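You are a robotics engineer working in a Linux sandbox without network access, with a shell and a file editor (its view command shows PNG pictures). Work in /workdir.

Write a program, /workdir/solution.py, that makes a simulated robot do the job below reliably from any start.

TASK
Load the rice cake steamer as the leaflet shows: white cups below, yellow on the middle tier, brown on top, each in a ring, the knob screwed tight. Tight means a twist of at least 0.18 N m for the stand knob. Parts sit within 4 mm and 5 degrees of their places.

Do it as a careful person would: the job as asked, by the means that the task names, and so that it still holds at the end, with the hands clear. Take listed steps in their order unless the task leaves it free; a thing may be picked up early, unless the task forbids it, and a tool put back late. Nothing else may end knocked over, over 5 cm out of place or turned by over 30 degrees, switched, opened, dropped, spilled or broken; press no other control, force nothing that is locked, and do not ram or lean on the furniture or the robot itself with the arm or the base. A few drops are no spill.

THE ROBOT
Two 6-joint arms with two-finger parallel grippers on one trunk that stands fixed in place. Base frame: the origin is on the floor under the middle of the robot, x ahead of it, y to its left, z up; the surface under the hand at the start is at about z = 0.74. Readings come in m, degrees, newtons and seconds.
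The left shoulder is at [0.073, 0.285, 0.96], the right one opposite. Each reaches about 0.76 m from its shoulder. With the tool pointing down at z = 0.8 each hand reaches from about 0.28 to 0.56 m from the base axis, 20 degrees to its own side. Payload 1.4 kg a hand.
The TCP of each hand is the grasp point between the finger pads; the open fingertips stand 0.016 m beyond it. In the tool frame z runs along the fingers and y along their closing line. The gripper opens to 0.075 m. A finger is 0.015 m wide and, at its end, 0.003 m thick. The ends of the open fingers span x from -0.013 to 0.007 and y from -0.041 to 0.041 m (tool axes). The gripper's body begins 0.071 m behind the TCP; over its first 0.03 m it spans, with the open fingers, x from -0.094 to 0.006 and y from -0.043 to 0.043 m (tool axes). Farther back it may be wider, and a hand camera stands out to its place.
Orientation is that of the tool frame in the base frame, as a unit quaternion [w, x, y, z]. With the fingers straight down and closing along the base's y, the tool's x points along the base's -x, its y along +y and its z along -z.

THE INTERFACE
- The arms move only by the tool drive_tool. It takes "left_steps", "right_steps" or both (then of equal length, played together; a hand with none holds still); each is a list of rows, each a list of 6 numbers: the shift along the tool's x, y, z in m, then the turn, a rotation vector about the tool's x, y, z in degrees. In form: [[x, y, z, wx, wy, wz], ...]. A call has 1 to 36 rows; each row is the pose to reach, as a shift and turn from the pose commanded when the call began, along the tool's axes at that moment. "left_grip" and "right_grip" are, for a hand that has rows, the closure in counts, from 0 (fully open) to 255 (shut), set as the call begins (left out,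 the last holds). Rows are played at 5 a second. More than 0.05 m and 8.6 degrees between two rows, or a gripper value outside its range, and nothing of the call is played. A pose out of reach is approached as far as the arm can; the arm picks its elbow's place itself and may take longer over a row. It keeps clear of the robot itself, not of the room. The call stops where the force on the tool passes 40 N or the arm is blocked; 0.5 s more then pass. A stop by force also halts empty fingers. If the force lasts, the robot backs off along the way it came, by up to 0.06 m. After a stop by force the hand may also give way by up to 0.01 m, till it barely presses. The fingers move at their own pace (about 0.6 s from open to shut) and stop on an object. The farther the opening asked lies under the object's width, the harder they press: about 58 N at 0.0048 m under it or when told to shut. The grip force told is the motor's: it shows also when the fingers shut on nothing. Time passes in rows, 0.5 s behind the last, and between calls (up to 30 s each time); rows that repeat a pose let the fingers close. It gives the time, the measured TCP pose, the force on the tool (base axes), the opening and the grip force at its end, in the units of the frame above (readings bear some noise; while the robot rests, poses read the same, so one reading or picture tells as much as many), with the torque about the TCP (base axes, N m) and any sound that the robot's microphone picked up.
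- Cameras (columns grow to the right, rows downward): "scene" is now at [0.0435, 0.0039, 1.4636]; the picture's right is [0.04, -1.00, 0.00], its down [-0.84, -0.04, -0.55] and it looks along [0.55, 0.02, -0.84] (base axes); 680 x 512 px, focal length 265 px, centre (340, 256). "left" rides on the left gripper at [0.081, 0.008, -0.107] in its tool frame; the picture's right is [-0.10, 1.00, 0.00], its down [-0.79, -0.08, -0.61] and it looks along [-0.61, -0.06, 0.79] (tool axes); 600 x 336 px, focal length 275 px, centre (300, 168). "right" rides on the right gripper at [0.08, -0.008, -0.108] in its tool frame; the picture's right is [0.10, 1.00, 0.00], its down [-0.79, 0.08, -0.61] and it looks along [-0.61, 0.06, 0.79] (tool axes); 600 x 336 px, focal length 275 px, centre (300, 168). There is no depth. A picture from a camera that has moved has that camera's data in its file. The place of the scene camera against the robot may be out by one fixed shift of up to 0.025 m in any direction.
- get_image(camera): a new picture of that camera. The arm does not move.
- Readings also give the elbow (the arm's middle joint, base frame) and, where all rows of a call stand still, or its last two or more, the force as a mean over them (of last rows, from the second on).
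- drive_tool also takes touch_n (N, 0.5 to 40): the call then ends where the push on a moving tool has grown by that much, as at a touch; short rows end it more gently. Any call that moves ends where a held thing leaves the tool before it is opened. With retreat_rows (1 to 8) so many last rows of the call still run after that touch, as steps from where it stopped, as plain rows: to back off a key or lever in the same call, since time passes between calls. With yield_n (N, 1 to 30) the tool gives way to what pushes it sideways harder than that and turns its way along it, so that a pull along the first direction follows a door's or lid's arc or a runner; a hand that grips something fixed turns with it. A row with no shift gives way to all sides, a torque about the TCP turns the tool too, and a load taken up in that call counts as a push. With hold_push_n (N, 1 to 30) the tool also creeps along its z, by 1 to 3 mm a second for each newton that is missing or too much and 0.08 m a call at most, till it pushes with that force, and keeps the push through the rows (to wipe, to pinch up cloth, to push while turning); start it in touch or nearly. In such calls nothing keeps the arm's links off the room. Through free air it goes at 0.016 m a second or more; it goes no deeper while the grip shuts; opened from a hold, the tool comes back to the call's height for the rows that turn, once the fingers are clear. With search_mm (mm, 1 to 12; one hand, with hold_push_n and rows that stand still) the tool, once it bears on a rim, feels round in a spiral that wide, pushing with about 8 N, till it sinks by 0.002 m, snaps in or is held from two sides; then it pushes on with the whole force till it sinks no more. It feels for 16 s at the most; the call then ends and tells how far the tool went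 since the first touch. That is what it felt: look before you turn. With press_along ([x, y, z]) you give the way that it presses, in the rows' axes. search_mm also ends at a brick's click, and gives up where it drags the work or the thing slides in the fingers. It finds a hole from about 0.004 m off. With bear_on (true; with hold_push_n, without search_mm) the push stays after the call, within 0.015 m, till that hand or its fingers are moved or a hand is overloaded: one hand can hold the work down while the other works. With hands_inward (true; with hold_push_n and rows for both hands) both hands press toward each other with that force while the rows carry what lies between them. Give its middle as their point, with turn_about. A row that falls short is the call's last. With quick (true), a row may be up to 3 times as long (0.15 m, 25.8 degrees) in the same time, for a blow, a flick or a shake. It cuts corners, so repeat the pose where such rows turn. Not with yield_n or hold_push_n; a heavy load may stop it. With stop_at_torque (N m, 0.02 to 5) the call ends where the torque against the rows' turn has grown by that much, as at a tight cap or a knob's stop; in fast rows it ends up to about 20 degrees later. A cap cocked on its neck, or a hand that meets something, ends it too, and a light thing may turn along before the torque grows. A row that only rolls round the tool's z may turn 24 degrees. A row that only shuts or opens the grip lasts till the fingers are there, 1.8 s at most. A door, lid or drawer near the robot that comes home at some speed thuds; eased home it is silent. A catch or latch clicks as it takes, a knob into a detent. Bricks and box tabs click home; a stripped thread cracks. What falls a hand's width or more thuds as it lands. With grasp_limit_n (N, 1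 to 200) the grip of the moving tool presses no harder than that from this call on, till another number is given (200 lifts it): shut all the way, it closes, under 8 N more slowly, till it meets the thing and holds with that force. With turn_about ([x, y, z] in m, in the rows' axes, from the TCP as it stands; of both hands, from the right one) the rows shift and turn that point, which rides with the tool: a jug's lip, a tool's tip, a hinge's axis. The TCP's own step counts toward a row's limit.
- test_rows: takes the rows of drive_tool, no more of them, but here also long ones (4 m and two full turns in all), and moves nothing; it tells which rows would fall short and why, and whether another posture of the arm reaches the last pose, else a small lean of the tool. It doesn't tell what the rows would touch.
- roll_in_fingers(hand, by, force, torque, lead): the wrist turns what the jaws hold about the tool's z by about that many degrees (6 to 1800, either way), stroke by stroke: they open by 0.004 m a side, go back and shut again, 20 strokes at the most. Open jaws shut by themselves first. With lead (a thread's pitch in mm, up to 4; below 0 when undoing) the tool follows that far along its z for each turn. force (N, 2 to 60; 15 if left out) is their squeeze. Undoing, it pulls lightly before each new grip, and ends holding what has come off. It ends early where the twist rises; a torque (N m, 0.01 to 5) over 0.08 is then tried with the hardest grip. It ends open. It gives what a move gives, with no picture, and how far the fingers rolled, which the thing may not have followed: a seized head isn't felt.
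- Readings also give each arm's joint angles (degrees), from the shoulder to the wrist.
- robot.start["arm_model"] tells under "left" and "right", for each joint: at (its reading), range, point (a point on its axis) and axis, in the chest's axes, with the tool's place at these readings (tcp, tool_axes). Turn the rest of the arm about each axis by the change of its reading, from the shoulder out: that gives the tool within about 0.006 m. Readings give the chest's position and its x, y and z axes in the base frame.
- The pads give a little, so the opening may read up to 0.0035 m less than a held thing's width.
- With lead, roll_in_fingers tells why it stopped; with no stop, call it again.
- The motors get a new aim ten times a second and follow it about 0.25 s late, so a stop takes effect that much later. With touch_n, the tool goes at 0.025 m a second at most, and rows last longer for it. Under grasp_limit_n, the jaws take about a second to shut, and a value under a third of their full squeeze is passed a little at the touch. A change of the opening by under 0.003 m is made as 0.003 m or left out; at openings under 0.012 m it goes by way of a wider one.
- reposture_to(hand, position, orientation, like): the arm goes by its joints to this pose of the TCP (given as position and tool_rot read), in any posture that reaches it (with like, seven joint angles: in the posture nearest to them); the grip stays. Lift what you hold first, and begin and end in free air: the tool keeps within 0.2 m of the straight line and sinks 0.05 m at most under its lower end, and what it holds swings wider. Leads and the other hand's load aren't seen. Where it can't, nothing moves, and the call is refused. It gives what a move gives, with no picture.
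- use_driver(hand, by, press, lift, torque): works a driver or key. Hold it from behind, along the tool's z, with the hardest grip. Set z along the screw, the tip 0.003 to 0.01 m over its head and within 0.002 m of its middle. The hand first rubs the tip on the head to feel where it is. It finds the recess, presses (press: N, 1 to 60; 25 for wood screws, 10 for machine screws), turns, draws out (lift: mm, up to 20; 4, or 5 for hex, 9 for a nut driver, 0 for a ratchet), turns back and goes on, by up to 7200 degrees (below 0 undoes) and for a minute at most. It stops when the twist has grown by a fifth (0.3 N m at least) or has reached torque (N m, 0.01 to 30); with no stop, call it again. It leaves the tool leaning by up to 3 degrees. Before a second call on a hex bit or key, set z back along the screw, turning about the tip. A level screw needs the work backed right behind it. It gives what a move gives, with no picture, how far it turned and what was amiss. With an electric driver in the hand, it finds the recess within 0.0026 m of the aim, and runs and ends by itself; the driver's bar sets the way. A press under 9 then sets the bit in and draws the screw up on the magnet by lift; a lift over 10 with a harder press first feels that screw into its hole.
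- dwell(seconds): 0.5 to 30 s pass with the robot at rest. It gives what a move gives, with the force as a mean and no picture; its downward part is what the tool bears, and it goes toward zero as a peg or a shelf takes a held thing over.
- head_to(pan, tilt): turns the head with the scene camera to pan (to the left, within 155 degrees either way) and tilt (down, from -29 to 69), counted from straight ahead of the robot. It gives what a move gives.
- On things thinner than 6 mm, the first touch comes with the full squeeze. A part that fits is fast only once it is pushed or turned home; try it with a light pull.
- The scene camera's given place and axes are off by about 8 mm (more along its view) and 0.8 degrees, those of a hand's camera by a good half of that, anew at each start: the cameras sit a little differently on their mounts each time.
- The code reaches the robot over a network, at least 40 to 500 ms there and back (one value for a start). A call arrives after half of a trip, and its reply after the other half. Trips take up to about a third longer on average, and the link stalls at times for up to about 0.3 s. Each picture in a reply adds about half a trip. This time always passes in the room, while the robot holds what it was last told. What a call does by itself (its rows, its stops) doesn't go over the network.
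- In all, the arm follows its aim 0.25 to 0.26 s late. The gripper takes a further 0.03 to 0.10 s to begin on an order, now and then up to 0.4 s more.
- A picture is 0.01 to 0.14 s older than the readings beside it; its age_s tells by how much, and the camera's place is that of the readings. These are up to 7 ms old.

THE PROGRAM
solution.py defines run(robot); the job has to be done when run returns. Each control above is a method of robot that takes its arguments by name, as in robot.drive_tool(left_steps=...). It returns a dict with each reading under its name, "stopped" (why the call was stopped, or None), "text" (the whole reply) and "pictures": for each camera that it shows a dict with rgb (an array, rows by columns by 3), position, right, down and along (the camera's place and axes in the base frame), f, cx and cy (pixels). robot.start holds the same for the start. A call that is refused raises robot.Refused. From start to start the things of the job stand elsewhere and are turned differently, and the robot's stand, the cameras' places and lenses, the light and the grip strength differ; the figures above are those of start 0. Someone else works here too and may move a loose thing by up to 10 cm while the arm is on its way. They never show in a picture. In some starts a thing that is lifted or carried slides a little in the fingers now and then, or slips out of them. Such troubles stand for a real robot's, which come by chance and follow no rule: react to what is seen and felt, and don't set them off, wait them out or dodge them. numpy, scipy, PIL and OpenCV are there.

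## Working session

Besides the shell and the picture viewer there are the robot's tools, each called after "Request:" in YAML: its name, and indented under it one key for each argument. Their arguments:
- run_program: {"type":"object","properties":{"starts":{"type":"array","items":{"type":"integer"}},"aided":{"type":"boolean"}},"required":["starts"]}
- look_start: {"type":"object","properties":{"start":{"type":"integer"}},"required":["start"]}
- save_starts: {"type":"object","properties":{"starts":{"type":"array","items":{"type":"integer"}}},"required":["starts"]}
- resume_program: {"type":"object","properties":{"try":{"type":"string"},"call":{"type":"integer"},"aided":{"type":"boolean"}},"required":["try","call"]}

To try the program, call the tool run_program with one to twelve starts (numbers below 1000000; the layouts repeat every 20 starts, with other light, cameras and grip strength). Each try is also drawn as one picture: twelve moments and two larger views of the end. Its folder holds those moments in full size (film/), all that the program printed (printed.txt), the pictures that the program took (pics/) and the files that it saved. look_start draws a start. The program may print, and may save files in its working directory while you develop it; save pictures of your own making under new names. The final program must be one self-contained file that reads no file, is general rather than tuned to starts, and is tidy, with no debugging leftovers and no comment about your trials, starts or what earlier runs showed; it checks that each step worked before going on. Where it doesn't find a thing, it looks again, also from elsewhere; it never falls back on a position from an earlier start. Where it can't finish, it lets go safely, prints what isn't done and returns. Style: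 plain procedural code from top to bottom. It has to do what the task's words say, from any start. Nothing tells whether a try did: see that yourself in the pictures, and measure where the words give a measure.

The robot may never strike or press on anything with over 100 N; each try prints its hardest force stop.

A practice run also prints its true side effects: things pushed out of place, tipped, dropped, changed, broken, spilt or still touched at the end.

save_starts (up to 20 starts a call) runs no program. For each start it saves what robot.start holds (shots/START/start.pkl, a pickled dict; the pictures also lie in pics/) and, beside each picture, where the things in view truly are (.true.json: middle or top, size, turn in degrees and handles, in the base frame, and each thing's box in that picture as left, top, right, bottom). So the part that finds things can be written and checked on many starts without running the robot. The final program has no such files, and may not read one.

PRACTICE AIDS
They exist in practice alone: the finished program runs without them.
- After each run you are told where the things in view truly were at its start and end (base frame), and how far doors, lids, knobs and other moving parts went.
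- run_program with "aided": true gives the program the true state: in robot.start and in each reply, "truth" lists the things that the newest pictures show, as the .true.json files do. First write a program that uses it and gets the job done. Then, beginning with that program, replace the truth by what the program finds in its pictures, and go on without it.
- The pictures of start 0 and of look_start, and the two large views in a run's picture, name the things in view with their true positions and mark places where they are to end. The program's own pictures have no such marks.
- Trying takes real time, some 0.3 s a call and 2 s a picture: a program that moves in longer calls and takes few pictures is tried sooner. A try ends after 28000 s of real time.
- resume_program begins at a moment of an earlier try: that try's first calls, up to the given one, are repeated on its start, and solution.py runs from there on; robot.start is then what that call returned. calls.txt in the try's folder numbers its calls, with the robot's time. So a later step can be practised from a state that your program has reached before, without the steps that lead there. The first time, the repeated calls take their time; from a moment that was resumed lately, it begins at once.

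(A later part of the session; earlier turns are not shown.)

Request:
run_program:
  starts: [152,154,155,156,157,151,153,141]
  aided: true

```text
start 152: the program ran to its end; ended at 1501 s after 554 calls; force stops 0; side effects: cups tier2 on the floor; picture: runs/045_start152/film.png
truly, at the start (base frame, m): steamer stand middle [0.465, 0.253, 0.829], turned -90.0 degrees; white batter cup middle [0.302, -0.045, 0.764], turned 158.0 degrees; white batter cup middle [0.291, 0.122, 0.764], turned -79.0 degrees; white batter cup middle [0.559, 0.016, 0.764], turned 11.0 degrees; white batter cup middle [0.54, -0.052, 0.764], turned 90.0 degrees; steamer tier middle [0.52, 0.453, 0.771], turned -70.0 degrees; yellow batter cup middle [0.546, -0.166, 0.764], turned -109.0 degrees; yellow batter cup middle [0.455, -0.124, 0.764], turned -64.0 degrees; yellow batter cup middle [0.445, 0.028, 0.764], turned 90.0 degrees; yellow batter cup middle [0.463, -0.041, 0.764], turned 147.0 degrees; steamer tier middle [0.388, 0.678, 0.771], turned 85.0 degrees; brown batter cup middle [0.35, -0.132, 0.764], turned 90.0 degrees; brown batter cup middle [0.403, 0.112, 0.764], turned -11.0 degrees; brown batter cup middle [0.54, 0.108, 0.764], turned 90.0 degrees; brown batter cup middle [0.35, 0.028, 0.764], turned 90.0 degrees; stand knob middle [0.285, 0.225, 0.762], turned -8.0 degrees
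truly, at the end (base frame, m): steamer stand middle [0.465, 0.253, 0.829], turned -90.0 degrees; white batter cup middle [0.302, -0.045, 0.764], turned 158.0 degrees; white batter cup middle [0.291, 0.122, 0.764], turned -79.0 degrees; white batter cup middle [0.559, 0.016, 0.764], turned 11.0 degrees; white batter cup middle [0.54, -0.052, 0.764], turned 90.0 degrees; steamer tier middle [0.52, 0.453, 0.771], turned -70.0 degrees; yellow batter cup middle [0.546, -0.166, 0.764], turned -109.0 degrees; yellow batter cup middle [0.455, -0.124, 0.764], turned -64.0 degrees; yellow batter cup middle [0.445, 0.028, 0.764], turned 90.0 degrees; yellow batter cup middle [0.463, -0.041, 0.764], turned 147.0 degrees; steamer tier middle [0.086, 0.527, 0.021], turned 18.0 degrees; brown batter cup middle [0.35, -0.132, 0.764], turned 90.0 degrees; brown batter cup middle [0.403, 0.112, 0.764], turned -11.0 degrees; brown batter cup middle [0.54, 0.108, 0.764], turned 90.0 degrees; brown batter cup middle [0.35, 0.028, 0.764], turned 90.0 degrees; stand knob middle [0.285, 0.225, 0.762], turned -8.0 degrees
cal True
.py", line 2122, in add_tier
    survey(job)
    ~~~~~~^^^^^
  File "solution.py", line 2291, in g
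    t=_tm.process_time();r=f(*a,**k);s=show(a,k,r)
                           ~^^^^^^^^
  File "solution.py", line 1465, in survey
    view = look_at(job, place, heading=(-60, 0, 60)[count % 3], tilt=-10) if missing(job) else None
           ~~~~~~~^^^^^^^^^^^^^^^^^^^^^^^^^^^^^^^^^^^^^^^^^^^^^^^^^^^^^^^
  File "solution.py", line 1391, in look_at
    return look(job, arm)
  File "solution.py", line 945, in look
    settle(job, arm)
    ~~~~~~^^^^^^^^^^
  File "solution.py", line 938, in settle
    take_readings(job, job["robot"].dwell(seconds=0.5))
    ~~~~~~~~~~~~~^^^^^^^^^^^^^^^^^^^^^^^^^^^^^^^^^^^^^^
  File "solution.py", line 2363, in take_readings
    if reply['time_s']>_CAP: raise SystemError('time cap')
                             ^^^^^^^^^^^^^^^^^^^^^^^^^^^^^
SystemError: time cap

start 154: the program ran to its end; ended at 600 s after 287 calls; force stops 0; side effects: none; picture: runs/045_start154/film.png
truly, at the start (base frame, m): steamer stand middle [0.468, 0.142, 0.829], turned 97.0 degrees; white batter cup middle [0.33, -0.152, 0.764], turned -10.0 degrees; white batter cup middle [0.297, -0.006, 0.764], turned -170.0 degrees; white batter cup middle [0.544, -0.063, 0.764], turned 91.0 degrees; white batter cup middle [0.579, -0.16, 0.764], turned -94.0 degrees; steamer tier middle [0.516, 0.361, 0.771], turned -69.0 degrees; yellow batter cup middle [0.49, -0.215, 0.764], turned -169.0 degrees; yellow batter cup middle [0.419, -0.251, 0.764], turned -84.0 degrees; yellow batter cup middle [0.378, -0.068, 0.764], turned 111.0 degrees; yellow batter cup middle [0.455, -0.128, 0.764], turned -172.0 degrees; steamer tier middle [0.386, 0.571, 0.771], turned 176.0 degrees; brown batter cup middle [0.314, -0.238, 0.764], turned -126.0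 degrees; brown batter cup middle [0.316, 0.217, 0.764], turned -62.0 degrees; brown batter cup middle [0.599, 0.009, 0.764], turned -119.0 degrees; brown batter cup middle [0.5, -0.298, 0.754], turned 48.0 degrees; stand knob middle [0.333, 0.359, 0.762], turned 171.0 degrees
truly, at the end (base frame, m): steamer stand middle [0.468, 0.142, 0.829], turned 97.0 degrees; steamer tier middle [0.453, 0.336, 0.771], turned 92.0 degrees; yellow batter cup middle [0.49, -0.215, 0.764], turned -169.0 degrees; yellow batter cup middle [0.419, -0.251, 0.764], turned -84.0 degrees; yellow batter cup middle [0.378, -0.068, 0.764], turned 111.0 degrees; yellow batter cup middle [0.455, -0.128, 0.764], turned -172.0 degrees; steamer tier middle [0.468, 0.143, 0.831], turned 96.0 degrees; brown batter cup middle [0.314, -0.238, 0.764], turned -126.0 degrees; brown batter cup middle [0.316, 0.217, 0.764], turned -62.0 degrees; brown batter cup middle [0.599, 0.009, 0.764], turned -119.0 degrees; brown batter cup middle [0.5, -0.298, 0.754], turned 48.0 degrees; stand knob middle [0.333, 0.359, 0.762], turned 171.0 degrees
cal True
filled True
drop 224 [  0.432   0.262   0.979  80.593 -25.878  -1.214] [('steamer t', [0.432, 0.276, 0.795], 18), ('steamer t', [0.386, 0.571, 0.771], 0)]
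tier True 284

start 155: the program ran to its end; ended at 303 s after 155 calls; force stops 0; side effects: none; picture: runs/045_start155/film.png
truly, at the start (base frame, m): steamer stand middle [0.507, 0.059, 0.829], turned -88.0 degrees; white batter cup middle [0.402, -0.249, 0.764], turned 92.0 degrees; white batter cup middle [0.35, 0.083, 0.764], turned 174.0 degrees; white batter cup middle [0.589, -0.163, 0.764], turned 92.0 degrees; white batter cup middle [0.592, -0.243, 0.764], turned 92.0 degrees; steamer tier middle [0.556, 0.261, 0.771], turned -68.0 degrees; yellow batter cup middle [0.577, -0.33, 0.764], turned -144.0 degrees; yellow batter cup middle [0.5, -0.326, 0.764], turned 92.0 degrees; yellow batter cup middle [0.494, -0.166, 0.764], turned 92.0 degrees; yellow batter cup middle [0.484, -0.263, 0.764], turned -93.0 degrees; steamer tier middle [0.402, 0.391, 0.771], turned -48.0 degrees; brown batter cup middle [0.405, -0.329, 0.764], turned 92.0 degrees; brown batter cup middle [0.518, -0.091, 0.764], turned 23.0 degrees; brown batter cup middle [0.679, -0.271, 0.76], turned 123.0 degrees; brown batter cup middle [0.399, -0.169, 0.764], turned 92.0 degrees; stand knob middle [0.378, 0.183, 0.762], turned 1.0 degrees
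truly, at the end (base frame, m): steamer stand middle [0.507, 0.059, 0.829], turned -88.0 degrees; white batter cup middle [0.402, -0.249, 0.764], turned 92.0 degrees; white batter cup middle [0.35, 0.083, 0.764], turned 174.0 degrees; white batter cup middle [0.589, -0.163, 0.764], turned 92.0 degrees; white batter cup middle [0.592, -0.243, 0.764], turned 92.0 degrees; steamer tier middle [0.507, 0.058, 0.831], turned -88.0 degrees; yellow batter cup middle [0.577, -0.33, 0.764], turned -144.0 degrees; yellow batter cup middle [0.5, -0.326, 0.764], turned 92.0 degrees; yellow batter cup middle [0.494, -0.166, 0.764], turned 92.0 degrees; yellow batter cup middle [0.484, -0.263, 0.764], turned -93.0 degrees; steamer tier middle [0.507, 0.059, 0.873], turned -88.0 degrees; brown batter cup middle [0.405, -0.329, 0.764], turned 92.0 degrees; brown batter cup middle [0.518, -0.091, 0.764], turned 23.0 degrees; brown batter cup middle [0.68, -0.271, 0.76], turned 123.0 degrees; brown batter cup middle [0.399, -0.169, 0.764], turned 92.0 degrees; stand knob middle [0.378, 0.183, 0.762], turned 1.0 degrees
cal True
tier 0 True 77
drop 92 [  0.523   0.164   0.989 -16.653  28.246  -0.238] [('steamer t', [0.507, 0.059, 0.831], 2), ('steamer t', [0.522, 0.187, 0.808], 28), ('brown bat', [0.679, -0.271, 0.76], 25)]
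tier 1 True 154

start 156: the program ran to its end; ended at 373 s after 166 calls; force stops 0; side effects: none; picture: runs/045_start156/film.png
truly, at the start (base frame, m): steamer stand middle [0.514, 0.096, 0.829], turned -90.0 degrees; white batter cup middle [0.4, -0.21, 0.764], turned 90.0 degrees; white batter cup middle [0.399, -0.05, 0.764], turned 90.0 degrees; white batter cup middle [0.59, -0.129, 0.764], turned 90.0 degrees; white batter cup middle [0.59, -0.209, 0.764], turned 90.0 degrees; steamer tier middle [0.568, 0.296, 0.771], turned -70.0 degrees; yellow batter cup middle [0.621, -0.278, 0.764], turned 77.0 degrees; yellow batter cup middle [0.537, -0.307, 0.764], turned 8.0 degrees; yellow batter cup middle [0.495, -0.129, 0.764], turned 90.0 degrees; yellow batter cup middle [0.473, -0.199, 0.764], turned -127.0 degrees; steamer tier middle [0.417, 0.43, 0.771], turned -50.0 degrees; brown batter cup middle [0.424, -0.31, 0.764], turned -169.0 degrees; brown batter cup middle [0.494, -0.049, 0.764], turned 90.0 degrees; brown batter cup middle [0.596, -0.06, 0.764], turned -73.0 degrees; brown batter cup middle [0.4, -0.13, 0.764], turned 90.0 degrees; stand knob middle [0.367, 0.039, 0.762], turned -167.0 degrees
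truly, at the end (base frame, m): steamer stand middle [0.514, 0.096, 0.829], turned -90.0 degrees; white batter cup middle [0.4, -0.21, 0.764], turned 90.0 degrees; white batter cup middle [0.399, -0.05, 0.764], turned 90.0 degrees; white batter cup middle [0.59, -0.129, 0.764], turned 90.0 degrees; white batter cup middle [0.59, -0.209, 0.764], turned 90.0 degrees; steamer tier middle [0.514, 0.095, 0.831], turned -90.0 degrees; yellow batter cup middle [0.621, -0.278, 0.764], turned 77.0 degrees; yellow batter cup middle [0.537, -0.307, 0.764], turned 8.0 degrees; yellow batter cup middle [0.495, -0.129, 0.764], turned 90.0 degrees; yellow batter cup middle [0.473, -0.199, 0.764], turned -127.0 degrees; steamer tier middle [0.513, 0.095, 0.873], turned -89.0 degrees; brown batter cup middle [0.424, -0.31, 0.764], turned -169.0 degrees; brown batter cup middle [0.494, -0.049, 0.764], turned 90.0 degrees; brown batter cup middle [0.596, -0.06, 0.764], turned -73.0 degrees; brown batter cup middle [0.4, -0.13, 0.764], turned 90.0 degrees; stand knob middle [0.367, 0.039, 0.762], turned -167.0 degrees
cal True
tier 0 True 80
drop 95 [  0.516   0.203   1.001 -11.317  24.278  -0.138] [('steamer t', [0.514, 0.096, 0.831], 2), ('steamer t', [0.511, 0.228, 0.807], 28)]
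tier 1 True 165

start 157: the program ran to its end; ended at 306 s after 153 calls; force stops 0; side effects: none; picture: runs/045_start157/film.png
truly, at the start (base frame, m): steamer stand middle [0.515, 0.103, 0.829], turned -90.0 degrees; white batter cup middle [0.395, -0.225, 0.764], turned -67.0 degrees; white batter cup middle [0.367, 0.17, 0.764], turned -31.0 degrees; white batter cup middle [0.59, -0.122, 0.764], turned 90.0 degrees; white batter cup middle [0.59, -0.202, 0.764], turned 90.0 degrees; steamer tier middle [0.57, 0.303, 0.771], turned -70.0 degrees; yellow batter cup middle [0.582, -0.312, 0.764], turned -61.0 degrees; yellow batter cup middle [0.495, -0.282, 0.764], turned 90.0 degrees; yellow batter cup middle [0.495, -0.122, 0.764], turned 90.0 degrees; yellow batter cup middle [0.495, -0.202, 0.764], turned 90.0 degrees; steamer tier middle [0.42, 0.438, 0.771], turned -50.0 degrees; brown batter cup middle [0.346, -0.314, 0.764], turned -78.0 degrees; brown batter cup middle [0.363, -0.048, 0.764], turned 28.0 degrees; brown batter cup middle [0.662, -0.065, 0.764], turned -91.0 degrees; brown batter cup middle [0.368, -0.136, 0.764], turned -98.0 degrees; stand knob middle [0.367, 0.269, 0.762], turned -113.0 degrees
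truly, at the end (base frame, m): steamer stand middle [0.515, 0.103, 0.829], turned -90.0 degrees; white batter cup middle [0.395, -0.225, 0.764], turned -67.0 degrees; white batter cup middle [0.367, 0.17, 0.764], turned -31.0 degrees; white batter cup middle [0.59, -0.122, 0.764], turned 90.0 degrees; white batter cup middle [0.59, -0.202, 0.764], turned 90.0 degrees; steamer tier middle [0.515, 0.102, 0.831], turned -88.0 degrees; yellow batter cup middle [0.582, -0.312, 0.764], turned -61.0 degrees; yellow batter cup middle [0.495, -0.282, 0.764], turned 90.0 degrees; yellow batter cup middle [0.495, -0.122, 0.764], turned 90.0 degrees; yellow batter cup middle [0.495, -0.202, 0.764], turned 90.0 degrees; steamer tier middle [0.515, 0.102, 0.873], turned -88.0 degrees; brown batter cup middle [0.346, -0.314, 0.764], turned -78.0 degrees; brown batter cup middle [0.363, -0.048, 0.764], turned 28.0 degrees; brown batter cup middle [0.662, -0.065, 0.764], turned -91.0 degrees; brown batter cup middle [0.368, -0.136, 0.764], turned -98.0 degrees; stand knob middle [0.367, 0.269, 0.762], turned -113.0 degrees
cal True
tier 0 True 77
drop 91 [ 0.523  0.215  0.997 -4.899 24.381 -0.098] [('steamer t', [0.515, 0.103, 0.831], 2), ('steamer t', [0.514, 0.241, 0.805], 27)]
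tier 1 True 152

start 151: the program ran to its end; ended at 1502 s after 690 calls; force stops 0; side effects: cups tier2 on the floor; picture: runs/045_start151/film.png
truly, at the start (base frame, m): steamer stand middle [0.378, 0.058, 0.829], turned 5.0 degrees; white batter cup middle [0.23, -0.235, 0.764], turned -84.0 degrees; white batter cup middle [0.253, -0.069, 0.764], turned 91.0 degrees; white batter cup middle [0.418, -0.169, 0.764], turned 167.0 degrees; white batter cup middle [0.485, -0.224, 0.764], turned -85.0 degrees; steamer tier middle [0.415, 0.28, 0.771], turned -69.0 degrees; yellow batter cup middle [0.472, -0.296, 0.764], turned 88.0 degrees; yellow batter cup middle [0.354, -0.306, 0.764], turned 91.0 degrees; yellow batter cup middle [0.35, -0.146, 0.764], turned 91.0 degrees; yellow batter cup middle [0.352, -0.226, 0.764], turned 91.0 degrees; steamer tier middle [0.262, 0.412, 0.771], turned -49.0 degrees; brown batter cup middle [0.259, -0.308, 0.764], turned 91.0 degrees; brown batter cup middle [0.216, 0.063, 0.764], turned -149.0 degrees; brown batter cup middle [0.443, -0.064, 0.764], turned 91.0 degrees; brown batter cup middle [0.201, -0.167, 0.764], turned 10.0 degrees; stand knob middle [0.258, 0.205, 0.762], turned -124.0 degrees
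truly, at the end (base frame, m): steamer stand middle [0.378, 0.058, 0.829], turned 5.0 degrees; white batter cup middle [0.411, 0.097, 0.785], turned 89.0 degrees; white batter cup middle [0.419, 0.025, 0.785], turned 27.0 degrees; white batter cup middle [0.338, 0.09, 0.785], turned -122.0 degrees; white batter cup middle [0.345, 0.017, 0.785], turned -25.0 degrees; steamer tier middle [0.415, 0.282, 0.771], turned -69.0 degrees; yellow batter cup middle [0.472, -0.296, 0.764], turned 88.0 degrees; yellow batter cup middle [0.354, -0.306, 0.764], turned 91.0 degrees; yellow batter cup middle [0.35, -0.146, 0.764], turned 91.0 degrees; yellow batter cup middle [0.352, -0.226, 0.764], turned 91.0 degrees; brown batter cup middle [0.259, -0.308, 0.764], turned 91.0 degrees; brown batter cup middle [0.405, 0.43, 0.764], turned -150.0 degrees; brown batter cup middle [0.443, -0.064, 0.764], turned 91.0 degrees; brown batter cup middle [0.201, -0.167, 0.764], turned 10.0 degrees; stand knob middle [0.258, 0.205, 0.762], turned -124.0 degrees; blue prep board middle [0.345, 0.079, 0.745], turned -89.0 degrees
cal True
filled True
drop 205 [   0.4      0.19     0.994 -115.059  -26.145    1.605] [('steamer t', [0.415, 0.282, 0.771], 0), ('steamer t', [0.388, 0.2, 0.796], 17)]
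n.py", line 1390, in look_at
    if pose is not None and travel(job, arm, pose, FULL_OPENING):
                            ~~~~~~^^^^^^^^^^^^^^^^^^^^^^^^^^^^^^
  File "solution.py", line 2291, in g
    t=_tm.process_time();r=f(*a,**k);s=show(a,k,r)
                           ~^^^^^^^^
  File "solution.py", line 868, in travel
    return follow(job, arm, joints_for(arm, from_polar(arm["hand"], polar)), opening)
  File "solution.py", line 2385, in follow
    return _fo(job,arm,path,opening,**o)
  File "solution.py", line 840, in follow
    done = drive(job, arm, aims + aims[-1:] * 2, opening, **options)
  File "solution.py", line 774, in drive
    take_readings(job, reply)
    ~~~~~~~~~~~~~^^^^^^^^^^^^
  File "solution.py", line 2363, in take_readings
    if reply['time_s']>_CAP: raise SystemError('time cap')
                             ^^^^^^^^^^^^^^^^^^^^^^^^^^^^^
SystemError: time cap

start 153: the program ran to its end; ended at 456 s after 242 calls; force stops 0; side effects: none; picture: runs/045_start153/film.png
truly, at the start (base frame, m): steamer stand middle [0.415, 0.103, 0.829], turned -90.0 degrees; white batter cup middle [0.325, -0.214, 0.764], turned -162.0 degrees; white batter cup middle [0.353, -0.039, 0.764], turned -111.0 degrees; white batter cup middle [0.5, -0.132, 0.764], turned 161.0 degrees; white batter cup middle [0.252, -0.2, 0.764], turned 163.0 degrees; steamer tier middle [0.47, 0.303, 0.771], turned -70.0 degrees; yellow batter cup middle [0.53, -0.271, 0.764], turned 12.0 degrees; yellow batter cup middle [0.436, -0.252, 0.764], turned -32.0 degrees; yellow batter cup middle [0.421, -0.349, 0.754], turned 73.0 degrees; yellow batter cup middle [0.395, -0.178, 0.764], turned -78.0 degrees; steamer tier middle [0.32, 0.438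, 0.771], turned -50.0 degrees; brown batter cup middle [0.249, -0.294, 0.764], turned 107.0 degrees; brown batter cup middle [0.29, 0.188, 0.764], turned -104.0 degrees; brown batter cup middle [0.542, -0.049, 0.764], turned -37.0 degrees; brown batter cup middle [0.3, -0.122, 0.764], turned 90.0 degrees; stand knob middle [0.284, 0.262, 0.762], turned 138.0 degrees
truly, at the end (base frame, m): steamer stand middle [0.415, 0.103, 0.829], turned -90.0 degrees; white batter cup middle [0.451, 0.068, 0.785], turned -151.0 degrees; steamer tier middle [0.428, 0.289, 0.771], turned 69.0 degrees; yellow batter cup middle [0.53, -0.271, 0.764], turned 12.0 degrees; yellow batter cup middle [0.436, -0.252, 0.764], turned -32.0 degrees; yellow batter cup middle [0.421, -0.349, 0.754], turned 73.0 degrees; yellow batter cup middle [0.395, -0.178, 0.764], turned -78.0 degrees; steamer tier middle [0.415, 0.104, 0.831], turned 180.0 degrees; brown batter cup middle [0.249, -0.294, 0.764], turned 107.0 degrees; brown batter cup middle [0.29, 0.188, 0.764], turned -104.0 degrees; brown batter cup middle [0.542, -0.049, 0.764], turned -37.0 degrees; brown batter cup middle [0.3, -0.122, 0.764], turned 90.0 degrees; stand knob middle [0.284, 0.262, 0.762], turned 138.0 degrees; green napkin middle [0.588, -0.463, 0.763], its own corners [[0.603, -0.467, 0.741], [0.621, -0.36, 0.741], [0.556, -0.395, 0.754], [0.571, -0.583, 0.741]], 23% lying open
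cal True
filled True
drop 176 [  0.381   0.216   0.969  52.536 -26.1     0.041] [('steamer t', [0.392, 0.232, 0.796], 19), ('steamer t', [0.32, 0.438, 0.771], 0)]
tier True 239

start 141: the program ran to its end; ended at 377 s after 179 calls; force stops 0; side effects: none; picture: runs/045_start141/film.png
truly, at the start (base frame, m): steamer stand middle [0.534, 0.192, 0.829], turned -2.0 degrees; white batter cup middle [0.34, -0.09, 0.764], turned 8.0 degrees; white batter cup middle [0.365, 0.046, 0.764], turned 32.0 degrees; white batter cup middle [0.604, -0.035, 0.764], turned 171.0 degrees; white batter cup middle [0.642, -0.144, 0.764], turned 18.0 degrees; steamer tier middle [0.559, 0.404, 0.771], turned -69.0 degrees; yellow batter cup middle [0.427, -0.208, 0.764], turned -5.0 degrees; yellow batter cup middle [0.496, -0.183, 0.764], turned 91.0 degrees; yellow batter cup middle [0.509, -0.033, 0.764], turned 171.0 degrees; yellow batter cup middle [0.495, -0.103, 0.764], turned 91.0 degrees; steamer tier middle [0.406, 0.535, 0.771], turned -49.0 degrees; brown batter cup middle [0.342, -0.184, 0.764], turned 18.0 degrees; brown batter cup middle [0.363, 0.167, 0.764], turned 152.0 degrees; brown batter cup middle [0.561, 0.059, 0.764], turned -44.0 degrees; brown batter cup middle [0.398, -0.025, 0.764], turned 91.0 degrees; stand knob middle [0.375, 0.311, 0.762], turned 157.0 degrees
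truly, at the end (base frame, m): steamer stand middle [0.534, 0.192, 0.829], turned -2.0 degrees; white batter cup middle [0.34, -0.09, 0.764], turned 8.0 degrees; white batter cup middle [0.365, 0.046, 0.764], turned 32.0 degrees; white batter cup middle [0.604, -0.035, 0.764], turned 171.0 degrees; white batter cup middle [0.642, -0.144, 0.764], turned 18.0 degrees; steamer tier middle [0.535, 0.191, 0.831], turned -88.0 degrees; yellow batter cup middle [0.427, -0.208, 0.764], turned -5.0 degrees; yellow batter cup middle [0.496, -0.183, 0.764], turned 91.0 degrees; yellow batter cup middle [0.509, -0.033, 0.764], turned 171.0 degrees; yellow batter cup middle [0.495, -0.103, 0.764], turned 91.0 degrees; steamer tier middle [0.534, 0.192, 0.873], turned -88.0 degrees; brown batter cup middle [0.342, -0.184, 0.764], turned 18.0 degrees; brown batter cup middle [0.363, 0.167, 0.764], turned 152.0 degrees; brown batter cup middle [0.561, 0.059, 0.764], turned -44.0 degrees; brown batter cup middle [0.398, -0.025, 0.764], turned 91.0 degrees; stand knob middle [0.375, 0.311, 0.762], turned 157.0 degrees
cal True
tier 0 True 74
drop 92 [ 0.533  0.304  0.991  0.51  23.776 -0.434] [('steamer t', [0.534, 0.192, 0.831], 2), ('steamer t', [0.514, 0.324, 0.806], 28)]
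tier 1 True 178
```

```bash
cd /workdir; grep -v 'stops so far' runs/045_start152/debug.txt | cut -c1-230 | head -24; echo; awk -F'[][]' '$2>=155 && $2<=300' runs/045_start151/debug.txt | grep -v 'trim True\|sink\|see_top True\|check_ring True\|stops so far' | cut -c1-230 | head -60; cd dev; python3 t70.py 045; cat tr.py
```

```text
  [39] adjust n=18 max=2.4 med=1.0 (1.8s)
  [40] calibrate True (4.9s)
cal True
  [41] notice fresh [(None, array([0.285, 0.225]))] missing [] (3.0s)
  [41] survey True n=15 missing [] (3.1s)
 STEP add_tier t=82 call 41
  [41] plan_tier left [0.39  0.68  0.753] take [147. -25.] leave [-119.  -25.] (0.1s)
  [44] see_again  True 15.00 [-0.1 -1.4 -1. ] lean 0.3
  [47] see_again  True 12.00 [-1.1  1.5  0.5] lean 0.3
  [47] trim True n=0 from [-1.4  1.2] z 0.0 to [-1.4  1.2]
  [51] travel FAILED [   0.4662    0.2546    0.9659 -119.0438  -25.        0.    ] (5.9s)
  [51] feel_for_post False (5.9s)
  [55] see_top False [0. 0. 0.] -0.0
  [58] see_top True [-1.1 -2.8 -0. ] -0.0
  [58] find_stand True (0.5s)
  [58] travel FAILED [   0.4651    0.2518    0.9659 -119.4566  -25.        0.    ] (5.0s)
  [58] feel_for_post False (5.0s)
  [61] see_top False [0. 0. 0.] -0.0
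  [64] see_top False [0. 0. 0.] -0.0
  [67] see_top True [-2.6  2.  -0.6] 0.2
  [67] find_stand True (0.3s)
  [69] see_top True [3.4 0.7 0.9] -0.1
  [69] notice fresh [(None, array([0.285, 0.225]))] missing ['tier'] (2.9s)
  [74] drive_tool None ['heard: thud, thud']

  [155] see_again held True 0.47 [-0.6  0.4  0.7] lean 0.5
  [165] check_ring None 0.55 [-0.8 -0.7  0.5] lean 3.0 (0.1s)
  [168] fill_rings True (19.5s)
  [168] hemmed_in left [0.214 0.062 0.778] [-30. -19.  -1.] (1.3s)
  [171] see_again  True 0.73 [ 0. -0. -0.] lean 0.3
  [174] see_again  True 0.79 [ 0.3  0.4 -0.8] lean 0.7
  [181] see_again held True 0.65 [ 0.6 -0.1 -1.2] lean 1.1
  [187] set_down [0.408 0.432 0.75 ] [-32. -20.  -0.] lean 0
  [187] plan_tier left [0.262 0.413 0.753] take [-16. -25.] leave [-142.  -25.] (0.1s)
  [190] see_again  True 16.00 [-1.1  1.8 -0.3] lean 0.3
  [193] see_again  True 13.00 [-0.  -0.1 -0.1] lean 0.2
  [205] travel FAILED [   0.3812    0.0614    0.9653 -142.0265  -25.        0.    ] (0.3s)
  [205] feel_for_post False (0.3s)
  [209] notice fresh [(None, array([0.257, 0.205]))] missing ['tier'] (2.7s)
  [213] survey True n=12 missing [] (4.0s)
  [213] righting_grip left [0.389 0.197 0.779] lean 17 -> [-74.   2.   0.] 0.62 (0.0s)
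  [213] righting_grip right [0.389 0.197 0.779] lean 17 -> [103.  43.  -3.] 0.05 (0.0s)
  [213] crosswise_grip left -> [20.  0.  0.] -0.160 (0.1s)
  [213] crosswise_grip right -> [19. 40.  0.] -0.183 (0.0s)
  [216] see_again  True 20.00 [ 1.5 -1.6 -0.6] lean 16.8
  [219] see_again  True 18.00 [0.5 0.6 0. ] lean 16.9
  [226] see_again held True 18.00 [ 0.3 -0.6  0. ] lean 16.9
  [229] notice fresh [(None, array([0.258, 0.205]))] missing ['tier'] (2.7s)
  [234] drive_tool None ['heard: thud']
045_start151 53 left white  F 20 grip call 51 t since grip 1.0..2.8 row 7  / 8 
    from [  0.253  -0.064   0.781 -62.998   4.716   0.201] to [  0.254  -0.064   0.827 -62.894   4.936   0.061] open 0.0462 0.0433 0.1 
    cup [0.253, -0.069, 0.764] 0 -> [[([0.246, -0.076, 0.764], 0)], [([0.246, -0.076, 0.764], 0)]] []
# tr.py run from to : per call, what moved
from u2 import *
L=load(sys.argv[1]);last={}
for i,(n,k,r,st) in enumerate(L['log']):
    T={(t['name'],tuple(t['centre']),t.get('tilt',0)) for t in r.get('truth',[])}
    new=[t for t in T if t not in last and not any(t[0]==u[0] and np.linalg.norm(np.subtract(t[1],u[1]))<0.0018 and abs(t[2]-u[2])<2 for u in last)]
    last=dict.fromkeys([u for u in last if not any(u[0]==t[0] and np.linalg.norm(np.subtract(t[1],u[1]))<0.02 for t in new)]+new)
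    if int(sys.argv[2])<=i+1<=int(sys.argv[3]) and n!='dwell' and (new or len(sys.argv)>4):
        h='left' if 'left_steps' in k or k.get('hand')=='left' else 'right'
        print(i+1,n[:5],h[0],len(k.get(h+'_steps',[])),r.get('time_s'),r.get(h+'_position'),r.get(h+'_opening'),r.get(h+'_finger_force'),[(t[0].replace(' batter cup',''),t[1],t[2]) for t in new],[l for l in r['text'].split('\n') if 'heard' in l or 'stopped' in l][:1])
```

```bash
cd /workdir; wc -l parts/*.py; cat parts/75_tiers.py
```

```text
    82 parts/00_head.py
   117 parts/10_kin.py
   195 parts/20_cam.py
   142 parts/25_rims.py
   183 parts/30_space.py
   240 parts/40_move.py
   181 parts/50_calib.py
   337 parts/55_find.py
   139 parts/60_plan.py
   386 parts/70_cups.py
   135 parts/75_tiers.py
   104 parts/80_knob.py
    36 parts/90_run.py
  2277 total
# ---------------------------------------------------------------- the tiers

def post_tip(job):
    return np.r_[job["top"]["p"][:2], POST_TOP]


def askew(job, R):
    """By how much a tier's rings are turned against those of the top plate."""
    return wrap(bearing((job["top"]["R"].T @ R)[:, 0]), 90)


def uncovered_tiers(job):
    """The loose tiers on which no other lies."""
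    tiers = loose(job, "tier")
    return [tier for tier in tiers
            if apart(tier["p"], [other for other in tiers if other["p"][2] > tier["p"][2]], 2 * PLATE_R - 0.01)]


def plan_tier(job):
    """(arm, tier, angles to take it, angles to leave it), with its rings over those below where that can be done."""
    seat, options = job["top"]["p"] + UP * (TIER_PITCH + GRIP_HEIGHTS["tier"]), []
    for arm in job["arms"].values():
        leaves, leave_marks = grip_table(job, arm, seat, 0.04, lift=POST_TOP + 0.058 - seat[2])
        for tier in uncovered_tiers(job):
            takes, take_marks = grip_table(job, arm, grip_place(tier), OPENINGS["tier"], tier)
            turned = wrap(askew(job, tier["R"]) + leaves[0, None, :, 3] - takes[0, :, None, 3], 90)
            marks = np.minimum(take_marks[:, :, None], leave_marks[:, None, :]) * np.where(abs(turned) <= 3.75, 1, 0.2)
            tilt, first, last = np.unravel_index(marks.argmax(), marks.shape)
            options.append((marks.max(), (arm, tier, takes[tilt, first, 3:], leaves[tilt, last, 3:])))
    mark, plan = max(options, key=lambda option: option[0], default=(0, None))
    return plan if mark > 0 else None


def feel_for_post(job, arm, angles, depth):
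    """Lower the held tier or knob onto the post's tip, place after place, till the tip is in its bore."""
    kind, tip = arm["held"]["kind"], post_tip(job)
    if not travel(job, arm, raised(pose_at(tip, angles, foot_of(arm)), 0.022)):
        return False
    for offset in PROBES @ turn(2, angles[0]).T:
        view = look(job, arm)
        if not holding(job, arm) or not see_held(arm, view):
            return False
        if kind == "tier":
            angles = angles - [np.clip(askew(job, axes_of(np.r_[tip, angles]) @ arm["held"]["R"]), -6, 6), 0, 0]
        elif not see_top(job, view) or flat_distance(post_tip(job), tip) > 0.01:
            return False
        foot, tip = foot_of(arm), post_tip(job)
        pose = upright_pose(job, arm, foot, tip + offset, angles, 0.04)
        if lean(axes_of(pose) @ arm["held"]["R"]) > 5:
            return False
        straight(job, arm, swung_up(arm, pose, 0.009), stride=0.006)
        if trim(job, arm, foot, tip + offset, 0.0008, True):
            sink(job, arm, foot, tip[2] - depth)
            if holding(job, arm) and see_held(arm, look(job, arm)):
                p, R = held_place(arm)
                if p[2] - HEIGHTS[kind] < tip[2] - 0.6 * depth and lean(R) < 6:
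                    return True
        straight(job, arm, raised(pose, 0.018))
    return False


def put_on_post(job, arm, angles, depth):
    """Bring the held tier or knob onto the post, looking for the stand again where that fails."""
    relative = angles[0] - bearing(job["top"]["p"] - SHOULDER[arm["hand"]])
    for _ in range(2):
        if feel_for_post(job, arm, angles, depth):
            return True
        if not holding(job, arm) or not find_stand(job, arm) or not holding(job, arm):
            break
        angles = np.r_[bearing(job["top"]["p"] - SHOULDER[arm["hand"]]) + relative, angles[1:]]
    put_aside(job, arm)
    return False


def slide_down(job, arm):
    """Lower the held tier along the post till it rests on the sleeve below, let it go and look at it."""
    seat, foot = job["top"]["p"] + UP * SLEEVE_H, foot_of(arm)
    angles = upright_pose(job, arm, foot, seat, true_pose(arm)[3:], 0.04)[3:]
    for z in np.linspace(POST_TOP - 0.01, seat[2], 4)[1:]:
        straight(job, arm, pose_at(np.r_[seat[:2], z], angles, foot), stride=0.006)
    sink(job, arm, foot, seat[2] - 0.002)
    yaw = bearing(held_place(arm)[1][:, 0])
    let_go(job, arm, OPENINGS["tier"])
    job.update(top={"p": job["top"]["p"] + UP * TIER_PITCH, "R": turn(2, yaw)}, level=job["level"] + 1, filled=[])
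    rise(job, arm)
    return see_top(job, look(job, arm)) or find_stand(job, arm)


def hemmed_in(job):
    """A cup or the knob that can be taken now but hardly once the stand has grown: (arm, thing, angles), or None."""
    for thing in loose(job, "cup") + loose(job, "knob"):
        level = COLOURS.index(thing["colour"]) if thing["kind"] == "cup" else 2
        grown = dict(job["top"], p=job["top"]["p"] + UP * TIER_PITCH * (level - job["level"]))
        later = best_hand(dict(job, top=grown), thing)[2]
        arm, angles, mark = best_hand(job, thing)
        if later < 0.15 and mark > max(later + 0.1, 0):
            return arm, thing, angles
    return None


def make_room(job):
    """Move things away that would be hemmed in by the stand."""
    for _ in range(4):
        if job["stale"]:
            survey(job)
        move = hemmed_in(job)
        if move is None:
            break
        carry_off(job, *move, [(*job["top"]["p"][:2], 0.14)], True)


def add_tier(job):
    """Put a tier on the post, over the cups that are there.

    A tier that leans on something is first laid flat, and after a drop the cups are looked over again.
    """
    make_room(job)
    for _ in range(10):
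        if job["stale"]:
            survey(job)
        if any(stand_up(job, tier) for tier in uncovered_tiers(job) if lean(tier["R"]) > 6):
            job["stale"] = True
            continue
        if "tier" in job["dropped"] and not fill_rings(job):
            break
        job["dropped"].discard("tier")
        plan = plan_tier(job)
        if plan is not None:
            arm, tier, first, last = plan
            if take(job, arm, tier, first) and put_on_post(job, arm, last, 0.009):
                return slide_down(job, arm)
        job["stale"] = True
    return False
```

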